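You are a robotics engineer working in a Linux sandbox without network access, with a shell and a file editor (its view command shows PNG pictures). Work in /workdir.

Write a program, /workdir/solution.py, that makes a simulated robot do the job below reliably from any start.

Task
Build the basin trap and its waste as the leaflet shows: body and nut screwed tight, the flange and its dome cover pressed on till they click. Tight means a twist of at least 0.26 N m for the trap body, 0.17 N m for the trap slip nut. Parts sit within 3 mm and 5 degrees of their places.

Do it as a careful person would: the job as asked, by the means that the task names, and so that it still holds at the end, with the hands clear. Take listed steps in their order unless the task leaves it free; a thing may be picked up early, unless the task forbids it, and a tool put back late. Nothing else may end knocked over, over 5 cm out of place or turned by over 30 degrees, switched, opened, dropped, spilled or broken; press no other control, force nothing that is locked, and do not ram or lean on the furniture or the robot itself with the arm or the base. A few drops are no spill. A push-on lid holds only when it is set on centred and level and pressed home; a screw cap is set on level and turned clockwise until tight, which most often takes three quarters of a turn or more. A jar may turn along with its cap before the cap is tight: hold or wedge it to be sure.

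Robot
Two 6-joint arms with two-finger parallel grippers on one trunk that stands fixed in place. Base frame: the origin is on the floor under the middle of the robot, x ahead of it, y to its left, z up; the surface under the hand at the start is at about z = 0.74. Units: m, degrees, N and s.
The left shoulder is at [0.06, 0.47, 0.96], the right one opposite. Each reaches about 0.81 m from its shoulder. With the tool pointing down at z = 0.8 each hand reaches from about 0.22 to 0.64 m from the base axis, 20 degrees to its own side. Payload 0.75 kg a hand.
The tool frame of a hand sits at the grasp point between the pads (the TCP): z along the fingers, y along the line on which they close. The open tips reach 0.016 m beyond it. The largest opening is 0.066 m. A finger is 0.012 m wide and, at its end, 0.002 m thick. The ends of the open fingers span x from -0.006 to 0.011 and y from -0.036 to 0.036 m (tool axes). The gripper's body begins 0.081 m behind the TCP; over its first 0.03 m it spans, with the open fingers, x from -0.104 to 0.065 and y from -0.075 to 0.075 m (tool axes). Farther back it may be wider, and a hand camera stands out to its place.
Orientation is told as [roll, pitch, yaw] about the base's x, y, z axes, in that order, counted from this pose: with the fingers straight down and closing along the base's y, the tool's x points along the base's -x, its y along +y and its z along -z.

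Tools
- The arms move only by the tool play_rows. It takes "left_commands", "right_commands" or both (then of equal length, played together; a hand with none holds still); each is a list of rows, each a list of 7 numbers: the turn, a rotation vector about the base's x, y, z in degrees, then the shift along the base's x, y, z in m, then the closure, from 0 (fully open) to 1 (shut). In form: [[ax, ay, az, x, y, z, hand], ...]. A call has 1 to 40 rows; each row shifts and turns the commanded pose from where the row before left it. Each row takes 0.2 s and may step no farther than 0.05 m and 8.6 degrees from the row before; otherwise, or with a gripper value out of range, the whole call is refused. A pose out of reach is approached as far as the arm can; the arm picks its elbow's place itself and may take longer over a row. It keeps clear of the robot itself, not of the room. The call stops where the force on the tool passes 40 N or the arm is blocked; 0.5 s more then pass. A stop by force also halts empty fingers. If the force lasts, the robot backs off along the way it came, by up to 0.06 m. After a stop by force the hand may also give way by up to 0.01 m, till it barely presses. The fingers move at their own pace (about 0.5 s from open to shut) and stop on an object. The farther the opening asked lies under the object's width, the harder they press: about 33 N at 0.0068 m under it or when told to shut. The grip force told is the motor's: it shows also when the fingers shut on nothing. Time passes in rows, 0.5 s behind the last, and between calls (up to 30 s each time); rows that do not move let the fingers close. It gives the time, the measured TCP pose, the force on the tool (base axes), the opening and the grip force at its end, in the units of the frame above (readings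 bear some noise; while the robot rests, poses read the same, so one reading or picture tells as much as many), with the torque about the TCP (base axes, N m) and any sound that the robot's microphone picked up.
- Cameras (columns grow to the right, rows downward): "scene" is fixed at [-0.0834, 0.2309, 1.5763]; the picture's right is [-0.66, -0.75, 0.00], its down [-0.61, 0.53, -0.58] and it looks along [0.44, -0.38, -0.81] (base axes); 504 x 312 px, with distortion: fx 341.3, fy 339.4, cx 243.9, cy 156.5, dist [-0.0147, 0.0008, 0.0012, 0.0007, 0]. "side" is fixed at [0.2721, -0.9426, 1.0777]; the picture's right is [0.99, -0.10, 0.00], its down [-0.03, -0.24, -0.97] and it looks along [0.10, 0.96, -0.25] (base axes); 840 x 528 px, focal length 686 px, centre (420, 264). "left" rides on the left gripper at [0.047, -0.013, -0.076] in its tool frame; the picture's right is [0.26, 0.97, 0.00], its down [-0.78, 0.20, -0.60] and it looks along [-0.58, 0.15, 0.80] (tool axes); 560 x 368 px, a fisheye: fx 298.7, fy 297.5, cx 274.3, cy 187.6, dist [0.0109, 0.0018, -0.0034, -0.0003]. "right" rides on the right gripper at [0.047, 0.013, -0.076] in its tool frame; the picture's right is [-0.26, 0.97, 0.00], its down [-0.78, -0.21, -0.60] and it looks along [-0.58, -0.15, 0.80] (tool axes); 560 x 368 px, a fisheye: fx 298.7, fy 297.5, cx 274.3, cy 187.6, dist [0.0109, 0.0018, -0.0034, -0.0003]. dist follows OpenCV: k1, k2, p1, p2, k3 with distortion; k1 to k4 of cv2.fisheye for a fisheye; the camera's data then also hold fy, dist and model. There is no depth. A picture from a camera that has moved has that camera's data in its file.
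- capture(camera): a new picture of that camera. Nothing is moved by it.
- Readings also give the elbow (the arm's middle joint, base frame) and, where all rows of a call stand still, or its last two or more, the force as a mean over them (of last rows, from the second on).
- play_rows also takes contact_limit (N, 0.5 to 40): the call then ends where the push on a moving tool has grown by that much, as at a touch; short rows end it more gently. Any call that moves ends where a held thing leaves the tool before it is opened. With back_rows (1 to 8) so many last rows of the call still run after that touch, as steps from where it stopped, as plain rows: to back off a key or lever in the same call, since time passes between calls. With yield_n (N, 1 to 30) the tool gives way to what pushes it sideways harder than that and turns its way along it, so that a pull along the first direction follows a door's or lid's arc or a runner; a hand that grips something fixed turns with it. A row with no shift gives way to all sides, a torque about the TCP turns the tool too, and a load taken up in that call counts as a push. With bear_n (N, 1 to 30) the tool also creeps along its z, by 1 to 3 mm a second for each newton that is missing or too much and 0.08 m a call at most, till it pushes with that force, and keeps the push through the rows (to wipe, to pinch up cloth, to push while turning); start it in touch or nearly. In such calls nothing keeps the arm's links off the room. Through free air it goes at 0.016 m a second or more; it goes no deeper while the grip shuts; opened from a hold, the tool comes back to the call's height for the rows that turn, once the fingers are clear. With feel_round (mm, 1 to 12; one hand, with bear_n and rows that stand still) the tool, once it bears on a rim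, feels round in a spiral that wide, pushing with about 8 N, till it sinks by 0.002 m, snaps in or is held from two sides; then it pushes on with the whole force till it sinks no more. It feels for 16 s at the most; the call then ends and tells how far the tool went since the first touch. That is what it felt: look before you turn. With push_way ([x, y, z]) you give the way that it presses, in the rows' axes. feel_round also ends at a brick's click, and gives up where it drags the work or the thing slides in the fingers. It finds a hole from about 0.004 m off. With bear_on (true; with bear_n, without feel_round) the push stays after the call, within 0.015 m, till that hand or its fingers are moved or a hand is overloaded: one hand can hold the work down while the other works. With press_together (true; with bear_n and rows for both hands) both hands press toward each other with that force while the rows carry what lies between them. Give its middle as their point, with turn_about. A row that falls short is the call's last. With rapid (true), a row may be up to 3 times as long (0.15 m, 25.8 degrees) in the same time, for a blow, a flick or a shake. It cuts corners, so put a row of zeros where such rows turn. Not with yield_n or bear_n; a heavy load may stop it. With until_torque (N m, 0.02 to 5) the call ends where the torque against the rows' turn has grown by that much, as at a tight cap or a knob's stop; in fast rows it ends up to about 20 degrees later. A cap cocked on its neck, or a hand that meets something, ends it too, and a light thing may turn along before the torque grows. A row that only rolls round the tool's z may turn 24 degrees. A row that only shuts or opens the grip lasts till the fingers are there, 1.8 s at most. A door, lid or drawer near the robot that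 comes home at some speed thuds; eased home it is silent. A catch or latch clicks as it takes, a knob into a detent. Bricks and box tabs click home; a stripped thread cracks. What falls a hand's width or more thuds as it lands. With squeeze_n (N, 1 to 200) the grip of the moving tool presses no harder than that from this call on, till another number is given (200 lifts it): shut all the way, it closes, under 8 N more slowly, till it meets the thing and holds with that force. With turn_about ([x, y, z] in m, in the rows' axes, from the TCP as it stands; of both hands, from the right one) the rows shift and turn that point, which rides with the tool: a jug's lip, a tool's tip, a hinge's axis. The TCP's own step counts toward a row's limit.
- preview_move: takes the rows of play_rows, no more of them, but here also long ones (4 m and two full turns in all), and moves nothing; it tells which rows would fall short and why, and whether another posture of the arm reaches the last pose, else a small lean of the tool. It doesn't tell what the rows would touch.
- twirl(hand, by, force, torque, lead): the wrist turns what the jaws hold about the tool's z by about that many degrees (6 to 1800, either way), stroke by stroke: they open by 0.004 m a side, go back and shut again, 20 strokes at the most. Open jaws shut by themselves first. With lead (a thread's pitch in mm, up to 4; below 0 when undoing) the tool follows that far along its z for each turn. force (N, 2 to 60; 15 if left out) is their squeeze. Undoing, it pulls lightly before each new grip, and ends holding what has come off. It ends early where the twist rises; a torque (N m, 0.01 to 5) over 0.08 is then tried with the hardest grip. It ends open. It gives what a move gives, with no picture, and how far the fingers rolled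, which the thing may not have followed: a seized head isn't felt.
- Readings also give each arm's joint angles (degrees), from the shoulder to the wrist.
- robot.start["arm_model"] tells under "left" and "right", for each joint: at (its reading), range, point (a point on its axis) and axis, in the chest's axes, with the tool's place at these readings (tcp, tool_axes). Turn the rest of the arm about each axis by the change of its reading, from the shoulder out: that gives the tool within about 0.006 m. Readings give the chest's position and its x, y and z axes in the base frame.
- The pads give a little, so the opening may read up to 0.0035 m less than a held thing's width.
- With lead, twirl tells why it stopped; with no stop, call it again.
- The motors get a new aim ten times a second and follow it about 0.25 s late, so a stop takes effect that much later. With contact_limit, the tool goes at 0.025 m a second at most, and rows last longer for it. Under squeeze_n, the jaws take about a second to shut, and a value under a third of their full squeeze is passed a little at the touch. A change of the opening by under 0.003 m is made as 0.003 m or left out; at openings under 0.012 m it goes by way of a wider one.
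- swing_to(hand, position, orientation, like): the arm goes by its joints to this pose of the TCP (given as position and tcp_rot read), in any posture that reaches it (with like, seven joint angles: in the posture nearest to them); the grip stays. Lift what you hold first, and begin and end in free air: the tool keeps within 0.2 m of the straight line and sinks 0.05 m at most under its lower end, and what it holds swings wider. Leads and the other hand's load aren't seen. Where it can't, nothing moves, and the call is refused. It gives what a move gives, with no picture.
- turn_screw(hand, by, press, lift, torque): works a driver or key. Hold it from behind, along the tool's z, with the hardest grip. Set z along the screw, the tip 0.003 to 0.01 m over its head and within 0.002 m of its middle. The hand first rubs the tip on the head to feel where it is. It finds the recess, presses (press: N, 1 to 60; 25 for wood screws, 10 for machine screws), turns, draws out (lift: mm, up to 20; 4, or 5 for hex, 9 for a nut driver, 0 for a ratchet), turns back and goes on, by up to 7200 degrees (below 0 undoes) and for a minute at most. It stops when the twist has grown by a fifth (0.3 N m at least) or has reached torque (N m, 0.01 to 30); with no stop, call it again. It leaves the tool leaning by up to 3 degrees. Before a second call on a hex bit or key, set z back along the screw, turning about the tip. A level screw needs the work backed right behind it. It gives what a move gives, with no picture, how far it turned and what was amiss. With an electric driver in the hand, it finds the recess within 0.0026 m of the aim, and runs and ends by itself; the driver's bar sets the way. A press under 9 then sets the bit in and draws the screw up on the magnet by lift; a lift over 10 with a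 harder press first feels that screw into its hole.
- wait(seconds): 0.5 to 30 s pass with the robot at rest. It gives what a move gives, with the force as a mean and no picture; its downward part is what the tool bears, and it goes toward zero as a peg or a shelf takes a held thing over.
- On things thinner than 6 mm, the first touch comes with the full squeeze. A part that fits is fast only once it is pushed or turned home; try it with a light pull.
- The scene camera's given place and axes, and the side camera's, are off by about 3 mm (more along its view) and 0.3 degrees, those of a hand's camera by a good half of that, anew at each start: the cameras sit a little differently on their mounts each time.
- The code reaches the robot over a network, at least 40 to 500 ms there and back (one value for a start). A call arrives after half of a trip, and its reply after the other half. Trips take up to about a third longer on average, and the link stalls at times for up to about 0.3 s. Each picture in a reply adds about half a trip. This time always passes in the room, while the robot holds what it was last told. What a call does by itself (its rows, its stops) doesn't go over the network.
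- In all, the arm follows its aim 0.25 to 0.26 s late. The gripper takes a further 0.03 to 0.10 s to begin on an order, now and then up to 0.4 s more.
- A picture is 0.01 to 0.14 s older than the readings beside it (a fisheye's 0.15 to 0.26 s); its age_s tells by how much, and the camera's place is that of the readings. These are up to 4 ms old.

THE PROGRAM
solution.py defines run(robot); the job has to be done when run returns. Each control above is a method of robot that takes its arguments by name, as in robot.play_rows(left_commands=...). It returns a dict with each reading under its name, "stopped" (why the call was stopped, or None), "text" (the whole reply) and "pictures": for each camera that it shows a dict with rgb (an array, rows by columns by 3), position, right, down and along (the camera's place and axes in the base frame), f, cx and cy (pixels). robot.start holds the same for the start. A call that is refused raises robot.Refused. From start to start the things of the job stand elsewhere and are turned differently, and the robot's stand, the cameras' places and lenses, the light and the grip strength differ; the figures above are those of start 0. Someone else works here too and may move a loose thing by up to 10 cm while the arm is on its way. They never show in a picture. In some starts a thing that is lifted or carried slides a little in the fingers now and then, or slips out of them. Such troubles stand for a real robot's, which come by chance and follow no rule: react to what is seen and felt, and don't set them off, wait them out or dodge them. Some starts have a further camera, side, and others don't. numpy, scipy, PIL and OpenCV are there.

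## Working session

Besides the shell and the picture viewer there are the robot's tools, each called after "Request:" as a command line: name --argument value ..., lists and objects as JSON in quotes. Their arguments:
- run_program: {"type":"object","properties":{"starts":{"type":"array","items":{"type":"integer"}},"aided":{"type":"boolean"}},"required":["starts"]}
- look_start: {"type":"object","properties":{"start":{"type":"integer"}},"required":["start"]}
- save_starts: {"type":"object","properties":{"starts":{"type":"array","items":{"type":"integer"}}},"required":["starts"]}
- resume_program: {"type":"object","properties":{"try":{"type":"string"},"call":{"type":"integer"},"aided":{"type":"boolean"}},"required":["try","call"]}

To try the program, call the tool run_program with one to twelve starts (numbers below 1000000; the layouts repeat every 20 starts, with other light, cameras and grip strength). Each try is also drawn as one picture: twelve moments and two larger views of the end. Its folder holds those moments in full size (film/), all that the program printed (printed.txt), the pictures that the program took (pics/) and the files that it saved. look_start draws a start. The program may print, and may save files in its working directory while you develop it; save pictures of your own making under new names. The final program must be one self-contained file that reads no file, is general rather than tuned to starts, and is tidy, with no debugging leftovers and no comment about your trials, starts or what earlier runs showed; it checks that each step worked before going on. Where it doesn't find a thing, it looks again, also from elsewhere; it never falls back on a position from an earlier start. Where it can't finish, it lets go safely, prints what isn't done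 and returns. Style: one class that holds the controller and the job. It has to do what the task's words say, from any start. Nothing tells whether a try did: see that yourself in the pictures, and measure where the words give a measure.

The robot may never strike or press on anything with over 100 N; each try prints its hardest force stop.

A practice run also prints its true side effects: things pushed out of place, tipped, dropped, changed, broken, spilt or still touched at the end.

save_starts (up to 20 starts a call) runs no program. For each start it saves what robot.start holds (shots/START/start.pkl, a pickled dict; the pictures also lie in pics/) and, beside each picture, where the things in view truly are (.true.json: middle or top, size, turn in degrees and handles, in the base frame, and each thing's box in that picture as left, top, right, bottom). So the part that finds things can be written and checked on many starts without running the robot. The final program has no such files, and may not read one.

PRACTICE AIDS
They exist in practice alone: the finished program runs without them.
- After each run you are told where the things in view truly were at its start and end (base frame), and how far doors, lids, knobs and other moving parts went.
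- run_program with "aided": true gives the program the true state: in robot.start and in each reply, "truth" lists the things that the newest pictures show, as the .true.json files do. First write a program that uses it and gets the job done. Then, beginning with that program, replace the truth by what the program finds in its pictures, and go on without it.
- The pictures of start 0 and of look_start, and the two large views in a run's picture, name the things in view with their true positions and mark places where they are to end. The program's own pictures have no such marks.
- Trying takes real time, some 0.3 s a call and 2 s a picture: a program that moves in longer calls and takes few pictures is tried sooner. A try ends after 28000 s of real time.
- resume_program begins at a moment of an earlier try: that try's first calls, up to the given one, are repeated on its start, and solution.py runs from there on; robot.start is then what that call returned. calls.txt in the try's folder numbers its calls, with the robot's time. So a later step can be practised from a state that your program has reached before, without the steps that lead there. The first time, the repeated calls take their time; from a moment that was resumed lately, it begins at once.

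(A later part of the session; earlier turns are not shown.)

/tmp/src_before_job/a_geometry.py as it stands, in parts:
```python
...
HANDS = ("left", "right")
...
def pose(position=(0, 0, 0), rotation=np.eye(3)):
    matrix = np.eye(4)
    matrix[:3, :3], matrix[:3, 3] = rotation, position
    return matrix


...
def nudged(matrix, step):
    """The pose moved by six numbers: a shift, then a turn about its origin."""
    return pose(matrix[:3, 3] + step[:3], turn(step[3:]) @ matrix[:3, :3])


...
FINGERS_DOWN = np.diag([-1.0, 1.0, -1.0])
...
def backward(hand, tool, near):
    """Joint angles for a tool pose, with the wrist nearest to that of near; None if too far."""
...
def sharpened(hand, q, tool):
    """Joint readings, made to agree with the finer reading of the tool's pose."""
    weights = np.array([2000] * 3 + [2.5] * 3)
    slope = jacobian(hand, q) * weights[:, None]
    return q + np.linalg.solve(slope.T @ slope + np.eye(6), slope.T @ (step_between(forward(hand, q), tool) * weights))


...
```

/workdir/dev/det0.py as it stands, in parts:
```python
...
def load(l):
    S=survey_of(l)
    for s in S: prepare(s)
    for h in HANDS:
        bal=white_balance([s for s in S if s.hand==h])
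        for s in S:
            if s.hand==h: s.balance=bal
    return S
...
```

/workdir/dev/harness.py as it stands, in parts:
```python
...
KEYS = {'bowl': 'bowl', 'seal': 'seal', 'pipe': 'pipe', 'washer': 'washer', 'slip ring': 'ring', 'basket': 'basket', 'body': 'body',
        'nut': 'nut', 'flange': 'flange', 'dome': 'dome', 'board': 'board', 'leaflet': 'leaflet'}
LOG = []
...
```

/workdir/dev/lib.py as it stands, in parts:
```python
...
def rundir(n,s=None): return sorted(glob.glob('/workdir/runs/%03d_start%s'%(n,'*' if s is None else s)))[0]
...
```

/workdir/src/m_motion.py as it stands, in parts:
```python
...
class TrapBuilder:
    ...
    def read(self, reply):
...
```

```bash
        if self.find_stack(shots) < 0.03:
            raise Setback("the stack is not where it was")
        lean = {"pipe": 2, "flange": 1, "basket": 2}.get(base.name, 0)
        freedom = play_of(base, [1, 1, 0.3], [lean, lean, 0], centre=base.pose[:3, 3])
        others = self.parts_but(part, base)
        seek(base, shots, [part, *others], freedom, 12)
        polish([(part, self.hold_freedom(arm, 0.5)), (base, freedom)], shots, others, MM)
        arm.hold = inverse(shots[0].tool) @ part.pose

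    def mount(self, part):
        """Fetch a part and lower it into or over the stack; return the arm, which still holds it."""
        how, wound = RECIPES[part.name], part.name == "body"
        hover = max(how.meets, self.stack_top())
        rise = hover + 0.014 - how.freed
        arm = self.fetch(part, [(0, place) for place in all_round(self.on_axis(how.freed))], rise, wound)
        self.bring(arm, [(0, place) for place in all_round(self.on_axis(how.freed))], rise, wound)
        self.watch(arm, hover)
        self.sight(arm)
        for miss in [0 * Z, 0 * Z, *circle(6) * 0.7 * MM, *circle(6) * 1.3 * MM]:
            self.settle(arm, self.tool_for(arm, self.on_axis(hover + 0.004)), MM, 2)
            self.sight(arm)
            self.settle(arm, self.tool_for(arm, self.on_axis(how.meets + 0.002) + miss), 0.35 * MM, 6)
            self.lower(arm, self.tool_for(arm, self.on_axis(how.freed) + miss), 9)
            self.sight(arm)
            height = part.pose[2, 3]
            aside = np.linalg.norm(part.pose[:3, 3] - self.on_axis(height))
            if height < max(how.freed + 0.002, how.meets - 0.006) and aside < (0.9 if part.name == "seal" else 2) * MM:
                return arm
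        raise Setback("the %s would not go on" % part.name)

    def push_home(self, part, across=None):
        """Push a part down the stack with both fingertips, till it clicks or gives no more; return the arm."""
        how, gap = RECIPES[part.name], PUSH_GAP[part.name]
        for arm in self.arms:
            self.park(arm)

        def tips_at(height, axes):
            corner = PAD_MIDDLE + 0.006 * np.clip(-axes[2, 0] / 0.15, -1, 1) * (gap > 0)
            return pose(self.on_axis(height + part.height) - axes @ [corner, 0, TIP], axes)

        start = max(part.pose[2, 3] + 0.005, self.stack_top() - part.height + 0.004)
        tools = [(0.5 * abs(slant) + (0 if across is None else 30 * abs(slanted(around, 0)[:, 1] @ across)),
                  tips_at(start, slanted(around, slant)))
                 for around in range(0, 360, 15) for slant in (-20, -10, 0, 10, 20)]
        push = min(filter(None, (self.easiest(arm, tools, gap, but=self.stack) for arm in self.arms)),
                   key=lambda option: option.cost, default=None)
        if push is None:
            raise Setback("no hand can press on the %s" % part.name)
        arm, axes = push.arm, push.tool[:3, :3]
        self.travel(arm, push.near[1])
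        self.find_stack([self.look(arm)])
        self.set_grip(arm, gap)
        self.settle(arm, tips_at(start, axes), 0.5 * MM)
        most = 36 if part.name in CLICKING else 30 if part.name == "seal" else 15
        self.lower(arm, tips_at(how.seat - 0.004, axes), most, lambda: part.name in self.clicked)
        self.ease(arm)
        self.go(arm, backed(tips_at(start, axes), 0.02))
        self.set_grip(arm, FULL_GAP)
        return arm

    def seat(self, part, arm):
        """Push a part that is on the stack till it is home, turning the hand from one push to the next."""
        across = None
        for _ in range(4):
            proud = self.inspect(arm, part)
            if proud < 1.8 * MM and (part.name not in CLICKING or part.name in self.clicked or across is not None):
                return
            arm = self.push_home(part, across)
            across = self.tool(arm)[:3, 1]
        raise Setback("the %s would not go home" % part.name)

    def take_hold(self, part, arms):
        """Grip a threaded part from straight above, with the wrist wound back; return the arm."""
        gap = RECIPES[part.name].width + 0.012

        def grip_at(axes):
            return pose(self.stack[0].pose[:3, 3] * [1, 1, 0] + Z * part.pose[2, 3], axes) @ grasp(part.name, 0)

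        tools = [(0, shifted(grip_at(turn(Z * yaw)), Z * 0.005)) for yaw in range(0, 360, 10)]
        take = min(filter(None, (self.easiest(arm, tools, gap, wound=True) for arm in arms)),
                   key=lambda option: option.cost, default=None)
        if take is None:
            raise Setback("no hand can turn the %s" % part.name)
        arm = take.arm
        self.set_grip(arm, gap)
        self.travel(arm, take.near[0])
        shot = self.look(arm)
        self.find_stack([shot], 2)
        freedom = play_of(part, [0.5, 0.5, 2], [1, 1, 0])
        seek(part, [shot], self.parts_but(part), freedom, 12)
        polish([(part, freedom)], [shot], self.parts_but(part))
        self.settle(arm, grip_at(take.tool[:3, :3] @ FINGERS_DOWN), 0.6 * MM, 4)
        self.close_on(arm, part)
        return arm

    def stroke(self, arm, part, twists):
        """Turn a gripped part clockwise as far as the wrist goes; tell whether it has come tight.
        Pressing down keeps the bowl from turning along. The twists felt so far are kept in a list."""
        axis, start = self.stack[0].pose[:3, 3], self.tool(arm)
        start = turned(start, turn_onto(start[:3, 2], -Z), carry(start, Z * TIP))
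        done, press, firm = 0, 20, 0
        while firm < 2 and MIRROR[arm.name] * arm.q[5] < 150 and press < 40:
            step = min(45 if press == 20 else 12, 160 - MIRROR[arm.name] * arm.q[5])
            sunk, path = self.tool(arm)[2, 3] - start[2, 3], [arm.q]
            for angle_on in np.linspace(0, step, int(step / 8) + 2)[1:]:
                goal = turned(start, turn(-Z * (done + angle_on)), axis)
                path.append(self.joints(arm, shifted(goal, Z * (sunk - PITCH * angle_on / 360)), path[-1]))
                if path[-1] is None:
                    raise Setback("the hand cannot follow the %s round" % part.name)
            self.steer(arm, path[1:], False, -Z * press)
            done += step
            part.pose = turned(part.pose, turn(-Z * step), axis)
            part.pose[2, 3] = max(part.pose[2, 3] - PITCH * step / 360, RECIPES[part.name].seat)
            twists.append(self.reply[arm.name + "_torque"][2])
            gained = twists[-1] - np.clip(np.percentile(twists, 25), 0, 0.1)
            if gained > TIGHT[part.name] + 0.04:
                firm += 1
            elif gained > 0.12:
                press = max(press + 2, 28)
            else:
                press = 20
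        return firm == 2

    def screw(self, part, arm=None):
        """Screw a part down till it is tight, beginning with the arm that holds it, if one does."""
        twists, arms = [], [arm] if arm else self.arms
        for other in self.arms:
            if other is not arm:
                self.park(other)
        for _ in range(9):
            arm = arm or self.take_hold(part, arms)
            arm.held, arms = None, [arm]
            tight = self.stroke(arm, part, twists)
            self.let_go(arm, RECIPES[part.name].width + 0.012, 0.04 if tight else 0.006)
            if tight:
                if self.inspect(arm, part) > 2 * MM:
                    raise Setback("the %s is stiff, but not home" % part.name)
                return
            arm = None
        raise Setback("the %s would not come tight" % part.name)

    def build_in(self, name):
        """Do one step of the leaflet, from however far it has got."""
        if name not in self.parts:
            raise Setback("the %s is not to be seen" % name)
        part, arm = self.parts[name], self.arms[1]
        if name == "bowl":
            return self.place_bowl(part)
        self.site = self.stack[0].pose[:3, 3] * [1, 1, 0]
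        if part is not self.stack[-1]:
            arm = self.mount(part)
            self.stack.append(part)
            if name == "body":
                return self.screw(part, arm)
            self.let_go(arm, opening_for(name))
            self.set_grip(arm, FULL_GAP)
        if name in TIGHT:
            self.inspect(arm, part)
            self.screw(part)
        else:
            self.seat(part, arm)
        part.pose = pose(self.on_axis(RECIPES[name].seat), turn(Z * bearing(part.pose[:3, 0])))
        return None

    def free_hands(self):
        """Put down or let go of what the hands hold, and draw them back."""
        for arm in sorted(self.arms, key=lambda arm: arm.held is not None):
            part = arm.held
            if part and arm.gap < RECIPES[part.name].width / 2:
                part = arm.held = None
                del self.parts[self.parts_name(part)]
            self.park(arm)

    def build(self):
        if self.leaflet is None:
            shots = self.survey()
            self.leaflet = find_leaflet(shots)
            self.take_stock(shots)
        for self.step in RECIPES:
            if self.step not in self.done:
                self.build_in(self.step)
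                self.done.append(self.step)
        for arm in self.arms:
            self.park(arm)
EOF
cat > src/z_run.py <<'EOF'


def run(robot):
    TrapBuilder(robot).build()
EOF
cat > exp/job.py <<'EOF'
# traced full job
def fmt(v): return np.round(np.asarray(v) * 1e3, 1).tolist()
def where(p): return '%s at %s tilt %.1f' % (p.name, fmt(p.pose[:3, 3]), angle(p.pose[:3, 2], Z))
def truth_of(n):
    t = TRUTH.get(n)
    return ' | true mid %s tilt %s z %s' % (np.round(true_at(n) * 1e3).tolist(), t['tilt'], np.round((np.array(t['foot_top_z']) - .748) * 1e3).tolist()) if t and 'board' in TRUTH else ''
_is_seen = is_seen
def is_seen(part, shots, others):
    r = _is_seen(part, shots, others); is_seen.last = (round(float(agreement(part, shots, others)), 3), bool(r)); return r
class T_(TrapBuilder):
    tag = ''
    def say(s, *a): print('[%d %.0fs]' % (s.robot.n, s.reply['time']), *a)
    def mark(s):
        for sh in SHOTS[-2:]:
            if s.robot.n - sh.n < 3: sh.drawn = {n: p.pose.copy() for n, p in s.parts.items()}; sh.cam_used = sh.camera
    def snap(s, arm):
        sh = keep(TrapBuilder.snap(s, arm), str(s.step)); sh.n = s.robot.n; sh.drawn = {n: p.pose.copy() for n, p in s.parts.items()}; return sh
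    def take_stock(s, *a):
        TrapBuilder.take_stock(s, *a)
        for p in s.parts.values(): s.say('stock', where(p), truth_of(p.name))
    def find_loose_parts(s, shots):
        s.quiet = True; r = TrapBuilder.find_loose_parts(s, shots); s.quiet = False; s.say('doubts', fmt(r), 'found', len(s.parts)); return r
    def build_in(s, name):
        s.tries = getattr(s, 'tries', 0) + 1; checkpoint(s, '%02d_%s' % (s.tries, name)); s.say('=== STEP', name); TrapBuilder.build_in(s, name)
    def choose_site(s):
        r = TrapBuilder.choose_site(s); s.say('site', fmt(r), 'reach', s.reaches(r[None]).ravel(), 'in way', [p.name for p in s.in_the_way(r)]); return r
    def plan(s, part, places, *a):
        t = time.process_time(); r = TrapBuilder.plan(s, part, places, *a)
        s.say('plan', part.name, len(places), 'places ->', r and (r.arm.name, 'slant %.0f' % angle(r.grasp[:3, 2], -Z), 'lean %.0f' % angle(r.tool[:3, 2], -Z), 'cost %.0f' % r.cost, r.near[0].round().tolist()), 'cpu %.1f' % (time.process_time() - t)); return r
    def refit(s, part, shots, shift):
        T = part.pose; r = TrapBuilder.refit(s, part, shots, shift); s.mark()
        if not getattr(s, 'quiet', 0): s.say('refit', where(part), 'moved', fmt(step_between(T, part.pose)[:3]), is_seen.last, truth_of(part.name))
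        return r
    def close_on(s, arm, part):
        try: TrapBuilder.close_on(s, arm, part)
        finally: s.say('closed gap', fmt(arm.gap))
    def check_hold(s, arm, shot):
        H = arm.hold; TrapBuilder.check_hold(s, arm, shot); s.mark(); d = step_between(H, arm.hold)
        s.say('hold', arm.held.name, 'change', fmt(d[:3]), d[3:].round(1), 'agree %.2f' % agreement(arm.held, [shot], []), 'gap', fmt(arm.gap))
    def bring(s, arm, *a):
        r = TrapBuilder.bring(s, arm, *a); s.say('brought to', fmt(r[:3, 3]), 'q', arm.q.round()); return r
    def find_stack(s, shots, *a):
        T = s.stack[0].pose; r = TrapBuilder.find_stack(s, shots, *a); s.mark(); s.stack_note = 'stack moved %s agree %.2f' % (fmt((s.stack[0].pose - T)[:2, 3]), r); return r
    def sight(s, arm):
        TrapBuilder.sight(s, arm); s.mark(); p = arm.held; b = s.parts[RECIPES[s.step].onto]
        s.say('sight: off axis', fmt(p.pose[:2, 3] - s.on_axis(p.pose[2, 3])[:2]), 'z', fmt(p.pose[2, 3]), 'tilt', np.degrees(p.pose[:2, 2]).round(1), 'base tilt', np.degrees(b.pose[:2, 2]).round(1), s.stack_note)
    def settle(s, arm, goal, within=.0005, tries=5):
        n = s.robot.n; TrapBuilder.settle(s, arm, goal, within, tries)
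        if within < .0008: s.say('  settled', fmt(step_between(goal, s.tool(arm))[:3]), 'in', s.robot.n - n)
    def lower(s, arm, goal, most, *a):
        n = s.robot.n; s.pushed = 0
        try: TrapBuilder.lower(s, arm, goal, most, *a)
        finally: s.say('  lowered: left', fmt(step_between(goal, s.tool(arm))[:3]), 'in', s.robot.n - n, 'push', s.pushed, 'F', s.reply[arm.name + '_ft_force'])
    def steer(s, arm, path, free=True, push=np.zeros(3)):
        s.pushed = -push[2]; TrapBuilder.steer(s, arm, path, free, push)
        if hasattr(s, 'turning'): s.turning.append('%d:%.2f/%.1f/z%.1f' % (-push[2], s.reply[arm.name + '_torque'][2], abs(arm.aim[5] - arm.q[5]), s.tool(arm)[2, 3] * 1e3))
    def stroke(s, arm, part, tw):
        s.turning = []; q = arm.q[5]
        try: return TrapBuilder.stroke(s, arm, part, tw)
        finally: s.say('stroke', arm.name, 'q5 %.0f..%.0f' % (q, arm.q[5]), ' '.join(s.turning)); del s.turning
    def take_hold(s, part, arms):
        r = TrapBuilder.take_hold(s, part, arms); s.mark(); s.say('regrip', where(part), s.stack_note, truth_of(part.name)); return r
    def inspect(s, arm, part):
        try: r = TrapBuilder.inspect(s, arm, part)
        finally: s.mark(); s.say('inspect', where(part), is_seen.last, s.stack_note, truth_of(part.name))
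        s.say('  proud', fmt(r)); return r
    def view(s, arm, *w):
        r = TrapBuilder.view(s, arm, *w)
        if not r: s.say('no viewpoint', arm.name, fmt(w[0]))
        return r
def experiment(robot):
    b = builder(robot, T_); b.build(); b.say('finished', b.done)
EOF
python build.py exp/job.py
```

```text
      2 heard: snap']
1875 lines
```

Request:
run_program --starts '[20,21]' --aided true

```text
start 20: the program ran to its end; ended at 282 s after 112 calls; force stops 0; side effects: none; picture: runs/033_start20/film.png
truly, at the start (base frame, m): trap bowl middle [0.298, -0.126, 0.773], turned -74.0 degrees; large trap seal middle [0.319, 0.054, 0.757], turned -91.0 degrees; trap inlet pipe middle [0.5, -0.082, 0.8], turned 155.0 degrees; trap cone washer middle [0.386, 0.153, 0.758], turned -91.0 degrees; trap slip ring middle [0.306, 0.155, 0.756], turned -91.0 degrees; hair catcher basket middle [0.533, 0.115, 0.767], turned -171.0 degrees; trap body middle [0.484, -0.222, 0.789], turned -91.0 degrees; trap slip nut middle [0.294, -0.03, 0.76], turned -161.0 degrees; basin waste flange middle [0.452, -0.327, 0.771], turned -118.0 degrees; waste dome cover middle [0.359, -0.381, 0.747], turned -157.0 degrees; teal work board middle [0.392, -0.072, 0.753], turned -91.0 degrees; basin trap leaflet middle [0.686, -0.196, 0.873], turned -87.0 degrees
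truly, at the end (base frame, m): trap bowl middle [0.282, -0.009, 0.773], turned -106.0 degrees; large trap seal middle [0.319, 0.054, 0.757], turned -91.0 degrees; trap inlet pipe middle [0.5, -0.082, 0.8], turned 155.0 degrees; trap cone washer middle [0.386, 0.153, 0.758], turned -91.0 degrees; trap slip ring middle [0.306, 0.155, 0.756], turned -91.0 degrees; hair catcher basket middle [0.533, 0.115, 0.767], turned -171.0 degrees; trap body middle [0.484, -0.222, 0.789], turned -91.0 degrees; trap slip nut middle [0.338, -0.214, 0.76], turned 80.0 degrees; basin waste flange middle [0.452, -0.327, 0.771], turned -118.0 degrees; waste dome cover middle [0.359, -0.381, 0.747], turned -157.0 degrees; teal work board middle [0.392, -0.072, 0.753], turned -91.0 degrees; basin trap leaflet middle [0.686, -0.196, 0.873], turned -87.0 degrees
8s] closed gap 54.9
[96 250s] hold bowl change [0.1, 0.2, -0.3] [ 0.1 -0.3  0. ] agree 0.30 gap 54.9
[97 253s] brought to [-112.0, 60.0, 0.0] q [64. 41. 76.  1. 61. 50.]
[98 253s] hold bowl change [0.0, 0.1, 0.0] [ 0.  0. -0.] agree 0.29 gap 54.6
[103 263s]   lowered: left [0.4, 0.8, 2.2] in 3 push 3.0 F [-2.0, -3.9, -0.5]
[108 268s] refit bowl at [-111.6, 60.0, 0.4] tilt 0.0 moved [0.0, -0.2, -0.9] (0.276, True)  | true mid [-111.0, 61.0, 25.0] tilt 0 z [0.0, 50.0]
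checkpoint 02_seal call 108
[108 268s] === STEP seal
[109 274s] plan seal 24 places -> ('right', 'slant 0', 'lean 0', 'cost 5', [62.0, 56.0, 54.0, 1.0, 68.0, 48.0]) cpu 0.8
[112 282s] refit seal at [-75.2, 124.1, 7.2] tilt 0.0 moved [0.1, -0.9, 0.3] (0.226, True)  | true mid [-75.0, 125.0, 9.0] tilt 0 z [7.0, 11.0]
solution.py:1393: RuntimeWarning: invalid value encountered in sqrt
  tips_clear = min(part.height - how.grip + how.depth + 6 * MM + 0.02 * np.sqrt(1 - take.grasp[2, 2]**2), 0.03)
step)
    ~~~~~~~~~~~~~^^^^^^^^^^^
  File "solution.py", line 1826, in build_in
    s.tries = getattr(s, 'tries', 0) + 1; checkpoint(s, '%02d_%s' % (s.tries, name)); s.say('=== STEP', name); TrapBuilder.build_in(s, name)
                                                                                                               ~~~~~~~~~~~~~~~~~~~~^^^^^^^^^
  File "solution.py", line 1707, in build_in
    arm = self.mount(part)
  File "solution.py", line 1571, in mount
    arm = self.fetch(part, [(0, place) for place in all_round(self.on_axis(how.freed))], rise, wound)
  File "solution.py", line 1509, in fetch
    elif self.pick(part, take):
         ~~~~~~~~~^^^^^^^^^^^^
  File "solution.py", line 1394, in pick
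    self.settle(arm, backed(part.pose @ take.grasp, tips_clear), MM, 2)
    ~~~~~~~~~~~^^^^^^^^^^^^^^^^^^^^^^^^^^^^^^^^^^^^^^^^^^^^^^^^^^^^^^^^
  File "solution.py", line 1850, in settle
    n = s.robot.n; TrapBuilder.settle(s, arm, goal, within, tries)
                   ~~~~~~~~~~~~~~~~~~^^^^^^^^^^^^^^^^^^^^^^^^^^^^^
  File "solution.py", line 1012, in settle
    self.go(arm, goal, 5 * MM)
    ~~~~~~~^^^^^^^^^^^^^^^^^^^
  File "solution.py", line 1001, in go
    path = self.line(arm, arm.q, goal, stride)
  File "solution.py", line 992, in line
    count = int(max(np.linalg.norm(step[:3]) / stride, np.linalg.norm(step[3:]) / 8)) + 1
            ~~~^^^^^^^^^^^^^^^^^^^^^^^^^^^^^^^^^^^^^^^^^^^^^^^^^^^^^^^^^^^^^^^^^^^^^^
ValueError: cannot convert float NaN to integer

cpu 46.6 calls 113 pictures 35

start 21: the program ran to its end; ended at 351 s after 161 calls; force stops 1, the hardest at 58 N; side effects: none; picture: runs/033_start21/film.png
truly, at the start (base frame, m): trap bowl middle [0.326, 0.047, 0.773], turned -19.0 degrees; large trap seal middle [0.369, 0.146, 0.757], turned -90.0 degrees; trap inlet pipe middle [0.567, 0.005, 0.8], turned -14.0 degrees; trap cone washer middle [0.434, 0.235, 0.758], turned -90.0 degrees; trap slip ring middle [0.354, 0.235, 0.756], turned -90.0 degrees; hair catcher basket middle [0.501, 0.216, 0.767], turned 50.0 degrees; trap body middle [0.491, -0.09, 0.776], turned -16.0 degrees; trap slip nut middle [0.348, -0.146, 0.76], turned 142.0 degrees; basin waste flange middle [0.477, -0.297, 0.764], turned -13.0 degrees; waste dome cover middle [0.333, -0.277, 0.752], turned -24.0 degrees; teal work board middle [0.444, 0.01, 0.753], turned -90.0 degrees; basin trap leaflet middle [0.735, 0.044, 0.873], turned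 -86.0 degrees
truly, at the end (base frame, m): trap bowl middle [0.334, 0.032, 0.773], turned 8.0 degrees; large trap seal middle [0.334, 0.032, 0.786], turned -126.0 degrees; trap inlet pipe middle [0.567, 0.005, 0.8], turned -14.0 degrees; trap cone washer middle [0.434, 0.235, 0.758], turned -90.0 degrees; trap slip ring middle [0.354, 0.235, 0.756], turned -90.0 degrees; hair catcher basket middle [0.501, 0.216, 0.767], turned 50.0 degrees; trap body middle [0.491, -0.09, 0.776], turned -16.0 degrees; trap slip nut middle [0.348, -0.146, 0.76], turned 142.0 degrees; basin waste flange middle [0.477, -0.297, 0.764], turned -13.0 degrees; waste dome cover middle [0.333, -0.277, 0.752], turned -24.0 degrees; teal work board middle [0.444, 0.01, 0.753], turned -90.0 degrees; purple work board middle [0.524, 0.0, 0.536], turned -90.0 degrees; basin trap leaflet middle [0.735, 0.044, 0.873], turned -86.0 degrees; pink lip tint middle [0.454, -0.265, 0.566], turned -90.0 degrees; small carousel tier middle [0.614, -0.18, 0.552], turned -90.0 degrees
3 0.1 0. ] agree 0.17 gap 3.5
[120 275s] sight: off axis [-0.2, 1.0] z 49.6 tilt [0.1 0.2] base tilt [ 0. -0.] stack moved [-0.3, -0.1] agree 0.21
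[124 280s] hold seal change [-0.0, 0.0, -0.1] [0.  0.4 0. ] agree 0.23 gap 3.5
[124 280s] sight: off axis [0.0, 0.3] z 55.4 tilt [ 0.6 -0.7] base tilt [ 0. -0.] stack moved [0.1, -0.1] agree 0.20
[130 290s]   settled [0.3, 0.0, 0.9] in 6
[132 294s]   lowered: left [-0.6, 0.6, -1.0] in 2 push 0.0 F [2.5, -2.7, -0.3]
[134 294s] hold seal change [0.0, 0.1, -0.4] [-0.6 -0.2  0. ] agree 0.19 gap 3.5
[134 294s] sight: off axis [0.5, 0.4] z 50.4 tilt [-0.4 -0.3] base tilt [ 0. -0.] stack moved [-0.3, 0.1] agree 0.19
[141 303s] inspect seal at [-111.5, 23.7, 47.7] tilt 1.2 (0.219, True) stack moved [0.6, -0.2] agree 0.24  | true mid [-192.0, 33.0, 50.0] tilt 0 z [48.0, 52.0]
[141 303s]   proud 11.9
[151 332s]   settled [-0.4, 1.0, -1.2] in 5
[161 351s]   lowered: left [0.7, 0.6, 3.2] in 10 push 6.0 F [-0.2, 0.1, 0.8]
  ~~~~~~~~~^^^^^^^^^^^
  File "solution.py", line 1624, in seat
    arm = self.push_home(part, across)
  File "solution.py", line 1611, in push_home
    self.lower(arm, tips_at(how.seat - 0.004, axes), most, lambda: part.name in self.clicked)
    ~~~~~~~~~~^^^^^^^^^^^^^^^^^^^^^^^^^^^^^^^^^^^^^^^^^^^^^^^^^^^^^^^^^^^^^^^^^^^^^^^^^^^^^^^
  File "solution.py", line 1854, in lower
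    try: TrapBuilder.lower(s, arm, goal, most, *a)
         ~~~~~~~~~~~~~~~~~^^^^^^^^^^^^^^^^^^^^^^^^
  File "solution.py", line 1018, in lower
    self.go(arm, shifted(goal, Z * max(left - stride, 0)), 2.5 * MM, free=False, push=-Z * push)
    ~~~~~~~^^^^^^^^^^^^^^^^^^^^^^^^^^^^^^^^^^^^^^^^^^^^^^^^^^^^^^^^^^^^^^^^^^^^^^^^^^^^^^^^^^^^^
  File "solution.py", line 1004, in go
    self.steer(arm, path, **options)
    ~~~~~~~~~~^^^^^^^^^^^^^^^^^^^^^^
  File "solution.py", line 1857, in steer
    s.pushed = -push[2]; TrapBuilder.steer(s, arm, path, free, push)
                         ~~~~~~~~~~~~~~~~~^^^^^^^^^^^^^^^^^^^^^^^^^^
  File "solution.py", line 974, in steer
    self.play(arm, [*aims, aims[-1], aims[-1], rests[-1]])
    ~~~~~~~~~^^^^^^^^^^^^^^^^^^^^^^^^^^^^^^^^^^^^^^^^^^^^^
  File "solution.py", line 957, in play
    raise Setback("the arm was stopped: " + str(self.reply["stopped"] or "out of reach"))
<run_path>.Setback: the arm was stopped: stopped in row 6 (left hand): the force on the tool passed its limit at 58 N (the readings are from after the stop); the commanded pose is now the measured one

cpu 43.6 calls 162 pictures 50
```

```bash
cd /workdir && sed -i "s/'board': 'board'/'teal work board': 'board'/" dev/harness.py && cat > dev/calls.py <<'EOF'
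exec(open('/workdir/dev/lib.py').read())
n,s,a,b=map(int,sys.argv[1:5]); L=pickle.load(open(rundir(n,s)+'/log.pkl','rb'))
for name,kw,r,k in L:
    if a<=k<=b and name=='play_rows':
        h='left' if 'left_commands' in kw else 'right'; R=np.array(kw[h+'_commands'])
        print(k,h[0],len(R),'cmd',R[:,3:6].sum(0)*1e3,R[:,:3].sum(0),'pos',np.array(r[h+'_position'])*1e3,'F',r[h+'_ft_force'],'T',r[h+'_torque'],'gap %.1f'%(r[h+'_finger_gap']*1e3),(r['stopped'] or '')[:20])
        if len(sys.argv)>5 and k==b: print(R[:,3:6]*1e3, r[h+'_joint angles'], r['text'][:600])
EOF
python dev/calls.py 33 21 144 161 1; grep -v "stock" runs/033_start21/printed.txt | head -42 | cut -c1-200
```

```text
144 l 21 cmd [ -38.99 -384.63 -289.76] [  8.1   12.39 -47.55] pos [335.6  32.3 849.7] F [1.3, -2.2, -0.4] T [0.04, 0.02, 0.02] gap 66.0 
146 l 1 cmd [0. 0. 0.] [0. 0. 0.] pos [335.1  33.  850.1] F [0.6, 0.3, -0.1] T [-0.02, 0.02, 0.0] gap 51.0 
147 l 10 cmd [  0.87   0.01 -28.91] [0.12 0.08 0.06] pos [335.4  34.  821.5] F [-1.2, 1.8, 0.7] T [-0.12, 0.02, 0.03] gap 51.0 
148 l 5 cmd [ 0.21 -0.33 -0.54] [-0.03 -0.02  0.01] pos [335.7  33.5 821.7] F [-1.8, 4.5, -0.5] T [-0.09, -0.07, -0.01] gap 51.0 
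149 l 5 cmd [ 0.05 -0.08 -0.38] [-0. -0. -0.] pos [336.1  32.4 820.1] F [0.7, -0.7, 0.3] T [-0.11, -0.05, -0.01] gap 51.0 
150 l 5 cmd [-0.08  0.12  0.41] [-0.05 -0.03 -0.  ] pos [335.6  33.  819.2] F [3.3, -5.7, -0.8] T [0.18, 0.0, -0.01] gap 51.0 
151 l 5 cmd [ 0.02 -0.04  0.58] [-0.05 -0.03  0.  ] pos [335.4  34.1 819.6] F [-1.7, 1.6, -1.2] T [-0.15, -0.01, 0.0] gap 51.0 
152 l 6 cmd [ 0.15 -0.26 -3.93] [-0.05 -0.02  0.  ] pos [335.8  33.7 817.2] F [0.4, 0.7, -0.2] T [-0.03, 0.03, -0.04] gap 51.0 
153 l 7 cmd [ 0.07 -0.1  -4.38] [-0. -0. -0.] pos [335.6  33.2 815.3] F [-2.5, 2.6, -0.1] T [0.02, 0.07, 0.04] gap 51.0 
154 l 7 cmd [ 0.06 -0.09 -3.87] [-0.  0. -0.] pos [336.4  32.3 814.7] F [1.6, -0.2, 5.4] T [0.18, 0.07, 0.0] gap 51.0 
155 l 6 cmd [-0.84  1.31 -0.33] [0.39 0.25 0.  ] pos [336.2  32.6 814.7] F [0.2, 1.3, 1.0] T [-0.02, -0.03, -0.01] gap 51.0 
156 l 6 cmd [-0.79  1.25 -3.72] [0.39 0.25 0.  ] pos [336.3  32.5 813.1] F [1.7, -1.8, 4.5] T [0.06, 0.02, -0.03] gap 51.0 
157 l 6 cmd [ 0.02 -0.02 -1.6 ] [-0. -0. -0.] pos [335.9  33.  811. ] F [-2.0, 1.6, 2.6] T [-0.07, -0.11, -0.02] gap 51.0 
158 l 6 cmd [ 0.02 -0.03 -2.09] [-0. -0. -0.] pos [335.7  33.3 808.4] F [0.4, -1.8, 4.6] T [0.06, 0.2, 0.0] gap 51.0 
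159 l 6 cmd [ 0.02 -0.04 -2.58] [-0. -0. -0.] pos [335.8  32.9 806.8] F [-1.2, 2.2, 2.6] T [-0.07, -0.1, 0.0] gap 51.0 
160 l 6 cmd [ 0.01 -0.01 -1.59] [ 0. -0. -0.] pos [335.5  33.2 805.1] F [-1.8, 2.2, 4.8] T [-0.05, -0.1, 0.03] gap 51.0 
161 l 6 cmd [ 0.02 -0.03 -1.69] [-0. -0. -0.] pos [336.5  33.8 803.4] F [-0.2, 0.1, 0.8] T [-0.08, -0.05, -0.04] gap 51.0 stopped in row 6 (le
[[ -2.51   4.26 -11.43]
 [  0.13   0.01  -1.5 ]
 [  0.13   0.01  -1.5 ]
 [  0.     0.     0.  ]
 [  0.     0.     0.  ]
 [  2.26  -4.31  12.73]] [57.8, 43.8, 0.0, 72.3, -0.4, 64.9, 0.0] time: 351.3
left_position: [0.3365, 0.0338, 0.8034]
left_tcp_rot: [0.4, 1.0, -57.9]
left_ft_force: [-0.2, 0.1, 0.8]
left_torque: [-0.08, -0.05, -0.04]
left_finger_gap: 0.051
left_grasp_force: 0.4
left_joint angles: [57.8, 43.8, 0.0, 72.3, -0.4, 64.9, 0.0]
left_elbow: [0.1939, 0.2581, 1.135]
right_position: [0.3744, -0.4161, 1.1522]
right_tcp_rot: [-0.2, -15.3, 9.9]
right_ft_force: [-1.9, -0.3, -2.4]
right_torque: [0.04, -0.07, 0.0]
right_finger_gap: 0.066
right_grasp_force: 0.0
right_joint angles: [9.8, -15.5, 0.0, 90.1, -0.1, 90.2, -0.2]
right_elbow: [0.0379, -0.474, 1.2651]
left joints allow
[50 128s] doubts [[44.8, -286.5, 7.4]] found 10
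[55 156s] doubts [[-124.2, -286.0, 3.3]] found 10
checkpoint 01_bowl call 55
[55 156s] === STEP bowl
[55 156s] site [-112.0, 24.0, 0.0] reach [0.52 0.58] in way []
[55 156s] plan bowl 24 places -> ('left', 'slant 0', 'lean 0', 'cost 4', [58.0, 43.0, 78.0, -0.0, 60.0, 0.0]) cpu 1.0
[58 179s] refit bowl at [-118.1, 37.6, 0.1] tilt 0.0 moved [0.2, 0.2, -0.0] (0.286, True)  | true mid [-198.0, 47.0, 25.0] tilt 0 z [0.0, 50.0]
[60 182s] refit bowl at [-118.0, 37.5, 0.1] tilt 0.0 moved [0.1, -0.1, -0.0] (0.262, True)  | true mid [-198.0, 47.0, 25.0] tilt 0 z [0.0, 50.0]
[63 187s]   settled [-0.5, 0.4, 0.4] in 2
[65 190s] closed gap 55.0
[67 192s] hold bowl change [0.3, 0.3, -0.6] [-0.2 -0.2 -0. ] agree 0.29 gap 55.0
[68 194s] brought to [-112.0, 24.0, 0.0] q [58. 44. 72. -0. 65.  0.]
[69 194s] hold bowl change [-0.0, -0.0, -0.0] [ 0. -0. -0.] agree 0.29 gap 55.0
[75 205s]   lowered: left [0.3, 0.1, 2.3] in 4 push 3.0 F [-2.0, 2.7, 0.7]
[80 210s] refit bowl at [-111.9, 24.0, -0.0] tilt 0.0 moved [-0.1, 0.1, -0.8] (0.277, True)  | true mid [-192.0, 33.0, 25.0] tilt 0 z [0.0, 50.0]
checkpoint 02_seal call 80
[80 210s] === STEP seal
[81 217s] plan seal 24 places -> ('left', 'slant 0', 'lean 0', 'cost 3', [43.0, 33.0, 100.0, -0.0, 48.0, 46.0]) cpu 0.4
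[84 222s] refit seal at [-74.8, 136.3, 7.2] tilt 0.0 moved [0.5, -0.2, 0.1] (0.216, True)  | true mid [-155.0, 146.0, 9.0] tilt 0 z [7.0, 11.0]
[86 226s] refit seal at [-75.1, 136.5, 7.2] tilt 0.0 moved [-0.3, 0.2, -0.0] (0.255, True)  | true mid [-155.0, 146.0, 9.0] tilt 0 z [7.0, 11.0]
[88 229s]   settled [-0.2, 0.4, 0.8] in 1
[90 232s] closed gap 3.5
[92 234s] hold seal change [0.2, 0.6, -0.9] [ 0.3 -0.6 -0. ] agree 0.28 gap 3.5
[93 238s] brought to [-111.9, 24.0, 51.5] q [55. 42. 70. -0. 69. -3.]
[97 247s] hold seal change [0.1, 0.0, -0.2] [-0.6  0.2  0. ] agree 0.25 gap 3.5
[97 247s] sight: off axis [1.4, -0.3] z 67.8 tilt [-0.6 -0.2] base tilt [ 0. -0.] stack moved [-0.2, -0.2] agree 0.27
[101 251s] hold seal change [-0.1, 0.0, -0.1] [ 0.1 -0.8  0. ] agree 0.22 gap 3.5
[101 251s] sight: off axis [0.1, -0.7] z 53.5 tilt [0.3 0.3] base tilt [ 0. -0.] stack moved [0.3, 0.0] agree 0.20
[105 259s]   settled [0.2, 0.1, 0.5] in 4
[106 260s]   lowered: left [-0.6, 0.9, 0.2] in 1 push 0.0 F [-0.7, 0.8, -0.9]
[108 260s] hold seal change [0.0, 0.1, -0.2] [-0.2  0.4 -0. ] agree 0.23 gap 3.5
[108 260s] sight: off axis [-0.3, 0.9] z 51.6 tilt [ 0.2 -0.5] base tilt [ 0. -0.] stack moved [-0.2, -0.1] agree 0.18
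[111 263s] hold seal change [0.0, 0.1, -0.3] [-0.4 -0.3  0. ] agree 0.24 gap 3.5
[111 263s] sight: off axis [-0.9, -0.2] z 53.4 tilt [-0.2  0.2] base tilt [ 0. -0.] stack moved [0.5, -0.2] agree 0.18
[117 273s]   settled [0.7, -1.3, 1.1] in 6
[118 275s]   lowered: left [-0.5, 0.9, -1.9] in 1 push 0.0 F [-1.2, 2.0, -1.2]
[120 275s] hold seal change [0.0, 0.1, -0.1] [0.3 0.1 0. ] agree 0.17 gap 3.5
[120 275s] sight: off axis [-0.2, 1.0] z 49.6 tilt [0.1 0.2] base tilt [ 0. -0.] stack moved [-0.3, -0.1] agree 0.21
[124 280s] hold seal change [-0.0, 0.0, -0.1] [0.  0.4 0. ] agree 0.23 gap 3.5
[124 280s] sight: off axis [0.0, 0.3] z 55.4 tilt [ 0.6 -0.7] base tilt [ 0. -0.] stack moved [0.1, -0.1] agree 0.20
[130 290s]   settled [0.3, 0.0, 0.9] in 6
[132 294s]   lowered: left [-0.6, 0.6, -1.0] in 2 push 0.0 F [2.5, -2.7, -0.3]
```

```bash
cd /workdir && cat > dev/fric.py <<'EOF'
exec(open('/workdir/dev/lib.py').read())
def rq(r,h):
    axes=Rotation.from_euler("xyz", r[h+"_tcp_rot"], degrees=True).as_matrix()
    return sharpened(h,np.delete(r[h+"_joint angles"],2),pose(r[h+"_position"],axes@FINGERS_DOWN))
def calls(n,s):
    L=pickle.load(open(rundir(n,s)+'/log.pkl','rb')); A={}; Q={}; out=[]
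    for name,kw,r,k in L:
        if name=='swing_to':
            h=kw['hand']; A[h]=pose(kw['position'],Rotation.from_euler('xyz',kw['orientation'],degrees=True).as_matrix()@FINGERS_DOWN)
        if name=='play_rows':
            h='left' if 'left_commands' in kw else 'right'; aims=[]; q=rq(r,h)
            if h not in A: continue
            for row in kw[h+'_commands']:
                A[h]=nudged(A[h],np.roll(row[:6],3)); aims.append(A[h])
            aq=[backward(h,a,q) for a in aims[-4:]]
            if all(a is not None for a in aq): out.append(SimpleNamespace(k=k,h=h,q0=Q[h],q1=q,aims=aq,n=len(aims),t=r['time'],r=r))
        if 'left_position' in r:
            for h in HANDS: Q[h]=rq(r,h)
    return out
if __name__=='__main__':
    n,s,a,b=map(int,sys.argv[1:5]); np.set_printoptions(precision=2,floatmode='fixed',sign=' ')
    for c in calls(n,s):
        if a<=c.k<=b and c.n>3 and c.h==sys.argv[5]:
            print(c.k,c.n,'moved',(c.q1-c.q0)[:5],'lead-q1',(c.aims[-2]-c.q1)[:5],'rest-q1',(c.aims[-1]-c.q1)[:5])
EOF
python dev/fric.py 33 21 56 153 left
```

```text
56 20 moved [ 47.58  52.60 -14.26  -0.32 -22.14] lead-q1 [ 0.28 -0.24 -0.62 -0.07 -0.70] rest-q1 [ 0.12 -1.15 -0.18  0.02 -0.50]
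59 11 moved [ 0.15  2.68  1.79  0.00 -4.57] lead-q1 [ 0.15 -0.35  0.15  0.01 -0.46] rest-q1 [ 0.05 -1.26 -0.29 -0.00 -0.24]
62 10 moved [-0.03  2.85  0.69  0.21 -3.76] lead-q1 [-0.09 -0.31  0.21  0.03 -0.40] rest-q1 [-0.00 -1.22 -0.21 -0.09 -0.19]
63 5 moved [-0.00 -0.05  0.03 -0.21  0.34] lead-q1 [-0.16 -0.96 -0.02 -0.03 -0.28] rest-q1 [ 0.00 -1.17 -0.24  0.12 -0.49]
66 5 moved [ 0.01 -1.67 -0.69  0.13  2.99] lead-q1 [ 0.05 -2.95 -0.61 -0.03 -0.01] rest-q1 [ 0.03 -2.04 -0.19 -0.05 -0.19]
68 6 moved [ 0.30  2.66 -5.61  0.01  2.22] lead-q1 [ 0.07 -0.55 -0.43  0.34 -0.04] rest-q1 [-0.10 -1.62 -0.01  0.19 -0.23]
70 7 moved [-0.02  1.00  0.76 -0.00 -1.74] lead-q1 [-0.27 -0.22  0.06  0.30 -0.40] rest-q1 [-0.11 -1.29 -0.34  0.19 -0.19]
71 5 moved [-0.17  0.46 -0.22  0.24  0.09] lead-q1 [-0.13 -0.54 -0.53  0.11 -0.06] rest-q1 [ 0.03 -1.62 -0.15 -0.04 -0.26]
72 6 moved [ 0.02  0.20  0.01 -0.13 -0.47] lead-q1 [ 0.19 -0.39  0.30 -0.11 -0.47] rest-q1 [ 0.03 -1.47 -0.07  0.04 -0.27]
73 6 moved [-0.01  0.11  0.32 -0.00 -0.70] lead-q1 [ 0.15 -0.15  0.05 -0.06 -0.19] rest-q1 [ 0.04 -1.23 -0.32  0.04  0.01]
74 5 moved [ 0.03 -0.00  0.00 -0.11  0.02] lead-q1 [ 0.17 -0.15 -0.70  0.00  0.19] rest-q1 [ 0.01 -1.23 -0.32  0.15 -0.01]
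75 5 moved [-0.03  0.04 -0.12  0.11  0.46] lead-q1 [ 0.16  0.16 -0.47  0.19 -0.27] rest-q1 [ 0.03 -0.92 -0.09  0.04 -0.47]
78 8 moved [-0.00 -2.49 -0.80  0.10  3.59] lead-q1 [-0.04 -2.96 -0.62 -0.04  0.03] rest-q1 [-0.03 -1.89 -0.25 -0.03 -0.17]
81 28 moved [-47.77 -58.59  18.05  -0.09  23.92] lead-q1 [-0.19 -1.53  0.38  0.03 -0.17] rest-q1 [-0.02 -0.40 -0.00  0.05 -0.38]
82 17 moved [ 33.41  42.40   8.63  -0.23 -33.89] lead-q1 [ 0.18 -0.26  0.35 -0.17 -0.59] rest-q1 [ 0.01 -1.38 -0.03 -0.04 -0.39]
85 13 moved [-0.07  5.14  1.17 -0.13 -6.83] lead-q1 [ 0.04 -0.24  0.43 -0.13 -0.70] rest-q1 [ 0.05 -1.35  0.05 -0.00 -0.50]
88 7 moved [-0.00  1.13  0.48 -0.07 -1.56] lead-q1 [ 0.14 -0.02  0.13 -0.17 -0.46] rest-q1 [ 0.05 -1.14 -0.25 -0.02 -0.25]
91 5 moved [ 0.03 -2.95 -0.24  0.19  3.05] lead-q1 [ 0.01 -2.51 -0.61 -0.18  0.27] rest-q1 [-0.02 -1.40 -0.23 -0.19  0.07]
93 16 moved [ 11.54  11.72 -29.82  -0.34  18.87] lead-q1 [ 0.29 -0.25 -0.63 -0.22 -0.05] rest-q1 [ 0.12 -1.38 -0.23 -0.07 -0.29]
98 7 moved [-0.12  1.31  0.28  0.64 -1.47] lead-q1 [-0.09 -0.54  0.68  0.09 -0.66] rest-q1 [ 0.08 -1.68  0.29 -0.06 -0.43]
99 5 moved [-0.01 -0.06  0.38  0.01 -0.30] lead-q1 [ 0.04 -2.91  0.57 -0.18 -0.44] rest-q1 [ 0.08 -1.77  0.14 -0.09 -0.20]
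102 5 moved [ 0.07 -0.06  0.26 -0.45 -0.22] lead-q1 [ 0.32 -2.81  0.43 -0.22 -0.39] rest-q1 [ 0.16 -1.65  0.00 -0.07 -0.15]
103 5 moved [ 0.03  0.00 -0.13 -0.01  0.22] lead-q1 [ 0.32 -2.30 -0.31 -0.16 -0.10] rest-q1 [ 0.15 -1.66  0.12 -0.07 -0.34]
104 5 moved [ 0.01 -0.00  0.11  0.01 -0.22] lead-q1 [ 0.32 -2.40  0.45 -0.13 -0.36] rest-q1 [ 0.15 -1.66  0.02 -0.07 -0.13]
105 5 moved [ 0.01 -0.04 -0.09 -0.00  0.24] lead-q1 [ 0.32 -2.19 -0.32 -0.15 -0.13] rest-q1 [ 0.15 -1.62  0.10 -0.07 -0.35]
106 5 moved [ 0.02  0.01  0.36 -0.00 -0.26] lead-q1 [ 0.30 -0.33  0.24 -0.13 -0.52] rest-q1 [ 0.13 -1.50 -0.18 -0.07 -0.30]
109 5 moved [-0.00 -0.29  0.15  0.23 -0.27] lead-q1 [ 0.04 -2.99  0.53 -0.03 -0.43] rest-q1 [ 0.11 -1.83  0.11 -0.18 -0.21]
112 5 moved [-0.11  0.08 -0.32 -0.01  0.47] lead-q1 [-0.05 -0.31 -0.55  0.07 -0.04] rest-q1 [ 0.12 -1.48 -0.12 -0.05 -0.26]
113 5 moved [ 0.03  0.24 -0.34  0.02  0.09] lead-q1 [ 0.07 -0.46 -0.24  0.08 -0.32] rest-q1 [ 0.09 -1.64  0.19 -0.07 -0.35]
114 5 moved [-0.02 -0.03  0.34 -0.03 -0.12] lead-q1 [-0.06 -1.83  0.30  0.04 -0.45] rest-q1 [ 0.11 -1.61 -0.13 -0.04 -0.23]
115 5 moved [-0.03 -0.01  0.02  0.11 -0.18] lead-q1 [ 0.06 -0.53 -0.59 -0.01  0.17] rest-q1 [ 0.13 -1.60 -0.17 -0.15 -0.05]
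116 5 moved [ 0.00  0.02 -0.13 -0.11  0.28] lead-q1 [ 0.21 -0.43 -0.49 -0.20 -0.08] rest-q1 [ 0.13 -1.62 -0.06 -0.05 -0.31]
117 5 moved [ 0.03  0.04 -0.33  0.03 -0.09] lead-q1 [ 0.15 -0.72 -0.17  0.06 -0.45] rest-q1 [ 0.10 -1.65  0.26 -0.08 -0.22]
118 6 moved [-0.02  0.31  0.34 -0.04 -0.05] lead-q1 [ 0.07 -0.64  0.43 -0.03 -0.58] rest-q1 [ 0.12 -1.83  0.01 -0.04 -0.36]
121 6 moved [ 0.09 -0.17 -0.55 -0.33  1.20] lead-q1 [ 0.32 -2.85 -0.62 -0.10 -0.13] rest-q1 [ 0.15 -1.66 -0.19  0.04 -0.36]
122 5 moved [ 0.01 -0.01 -0.35  0.11  0.13] lead-q1 [ 0.30 -2.79 -0.29  0.08 -0.71] rest-q1 [ 0.14 -1.67  0.14 -0.06 -0.49]
125 5 moved [ 0.00 -0.28  1.28 -0.08 -1.67] lead-q1 [ 0.21 -2.93  0.34 -0.28 -0.55] rest-q1 [ 0.14 -1.74 -0.09 -0.14 -0.33]
126 5 moved [ 0.02 -0.19 -0.14 -0.09 -0.24] lead-q1 [ 0.19 -2.78 -0.38 -0.20 -0.32] rest-q1 [ 0.12 -1.59  0.04 -0.06 -0.09]
127 5 moved [-0.01  0.02  0.28 -0.00  0.07] lead-q1 [ 0.07 -0.39  0.18  0.05  0.08] rest-q1 [ 0.13 -1.58 -0.24 -0.05 -0.15]
128 5 moved [ 0.01  0.16 -0.49 -0.01  0.51] lead-q1 [ 0.13 -0.52 -0.18  0.06 -0.42] rest-q1 [ 0.12 -1.71  0.23 -0.05 -0.65]
129 5 moved [-0.03 -0.06  0.33  0.22 -0.43] lead-q1 [ 0.12 -2.86  0.33 -0.13 -0.47] rest-q1 [ 0.15 -1.67 -0.08 -0.27 -0.25]
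130 5 moved [ 0.00 -0.01 -0.29 -0.22  0.30] lead-q1 [ 0.26 -2.56 -0.20 -0.19 -0.34] rest-q1 [ 0.14 -1.66  0.20 -0.05 -0.55]
131 5 moved [-0.01  0.08  0.20  0.09 -0.41] lead-q1 [ 0.26 -0.42  0.48 -0.02 -0.55] rest-q1 [ 0.15 -1.61  0.08 -0.14 -0.34]
132 5 moved [ 0.05  0.11  0.16 -0.09 -0.02] lead-q1 [ 0.27 -0.53  0.32 -0.18 -0.54] rest-q1 [ 0.10 -1.72 -0.08 -0.05 -0.32]
137 7 moved [-0.00 -2.36 -1.62  0.01  4.26] lead-q1 [ 0.16 -2.91 -0.37 -0.07 -0.28] rest-q1 [ 0.14 -1.72  0.03 -0.08 -0.50]
142 27 moved [-45.05 -55.67  20.29   0.45  18.92] lead-q1 [ 0.05 -1.91  0.55 -0.10 -0.10] rest-q1 [ 0.22 -0.72  0.15 -0.17 -0.31]
144 21 moved [ 48.10  54.81 -19.75  -0.50 -19.23] lead-q1 [ 0.27 -0.42 -0.47 -0.08 -0.09] rest-q1 [ 0.10 -1.61 -0.07  0.03  0.12]
147 10 moved [-0.13  2.23  1.72  0.11 -3.87] lead-q1 [ 0.02 -0.28  0.21  0.02 -0.32] rest-q1 [ 0.14 -1.47 -0.19 -0.07 -0.12]
148 5 moved [ 0.00  0.03 -0.10 -0.00 -0.03] lead-q1 [ 0.20 -0.22 -0.56 -0.05 -0.37] rest-q1 [ 0.13 -1.41 -0.16 -0.07 -0.16]
149 5 moved [ 0.03  0.43 -0.48  0.00  0.14] lead-q1 [ 0.17 -0.60 -0.09 -0.05 -0.54] rest-q1 [ 0.11 -1.79  0.31 -0.07 -0.34]
150 5 moved [-0.02 -0.05  0.29  0.08 -0.21] lead-q1 [ 0.04 -3.03  0.51 -0.16 -0.40] rest-q1 [ 0.13 -1.84  0.12 -0.16 -0.19]
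151 5 moved [-0.01 -0.18  0.26 -0.09  0.01] lead-q1 [ 0.16 -2.94  0.29 -0.21 -0.42] rest-q1 [ 0.14 -1.74 -0.11 -0.07 -0.21]
152 6 moved [ 0.03  0.25  0.03 -0.12 -0.38] lead-q1 [ 0.16 -0.43  0.42  0.06 -0.60] rest-q1 [ 0.11 -1.64  0.03  0.05 -0.39]
153 7 moved [-0.03  0.04  0.32  0.22 -0.64] lead-q1 [ 0.12 -0.08  0.28 -0.03 -0.52] rest-q1 [ 0.14 -1.29 -0.11 -0.17 -0.32]
```

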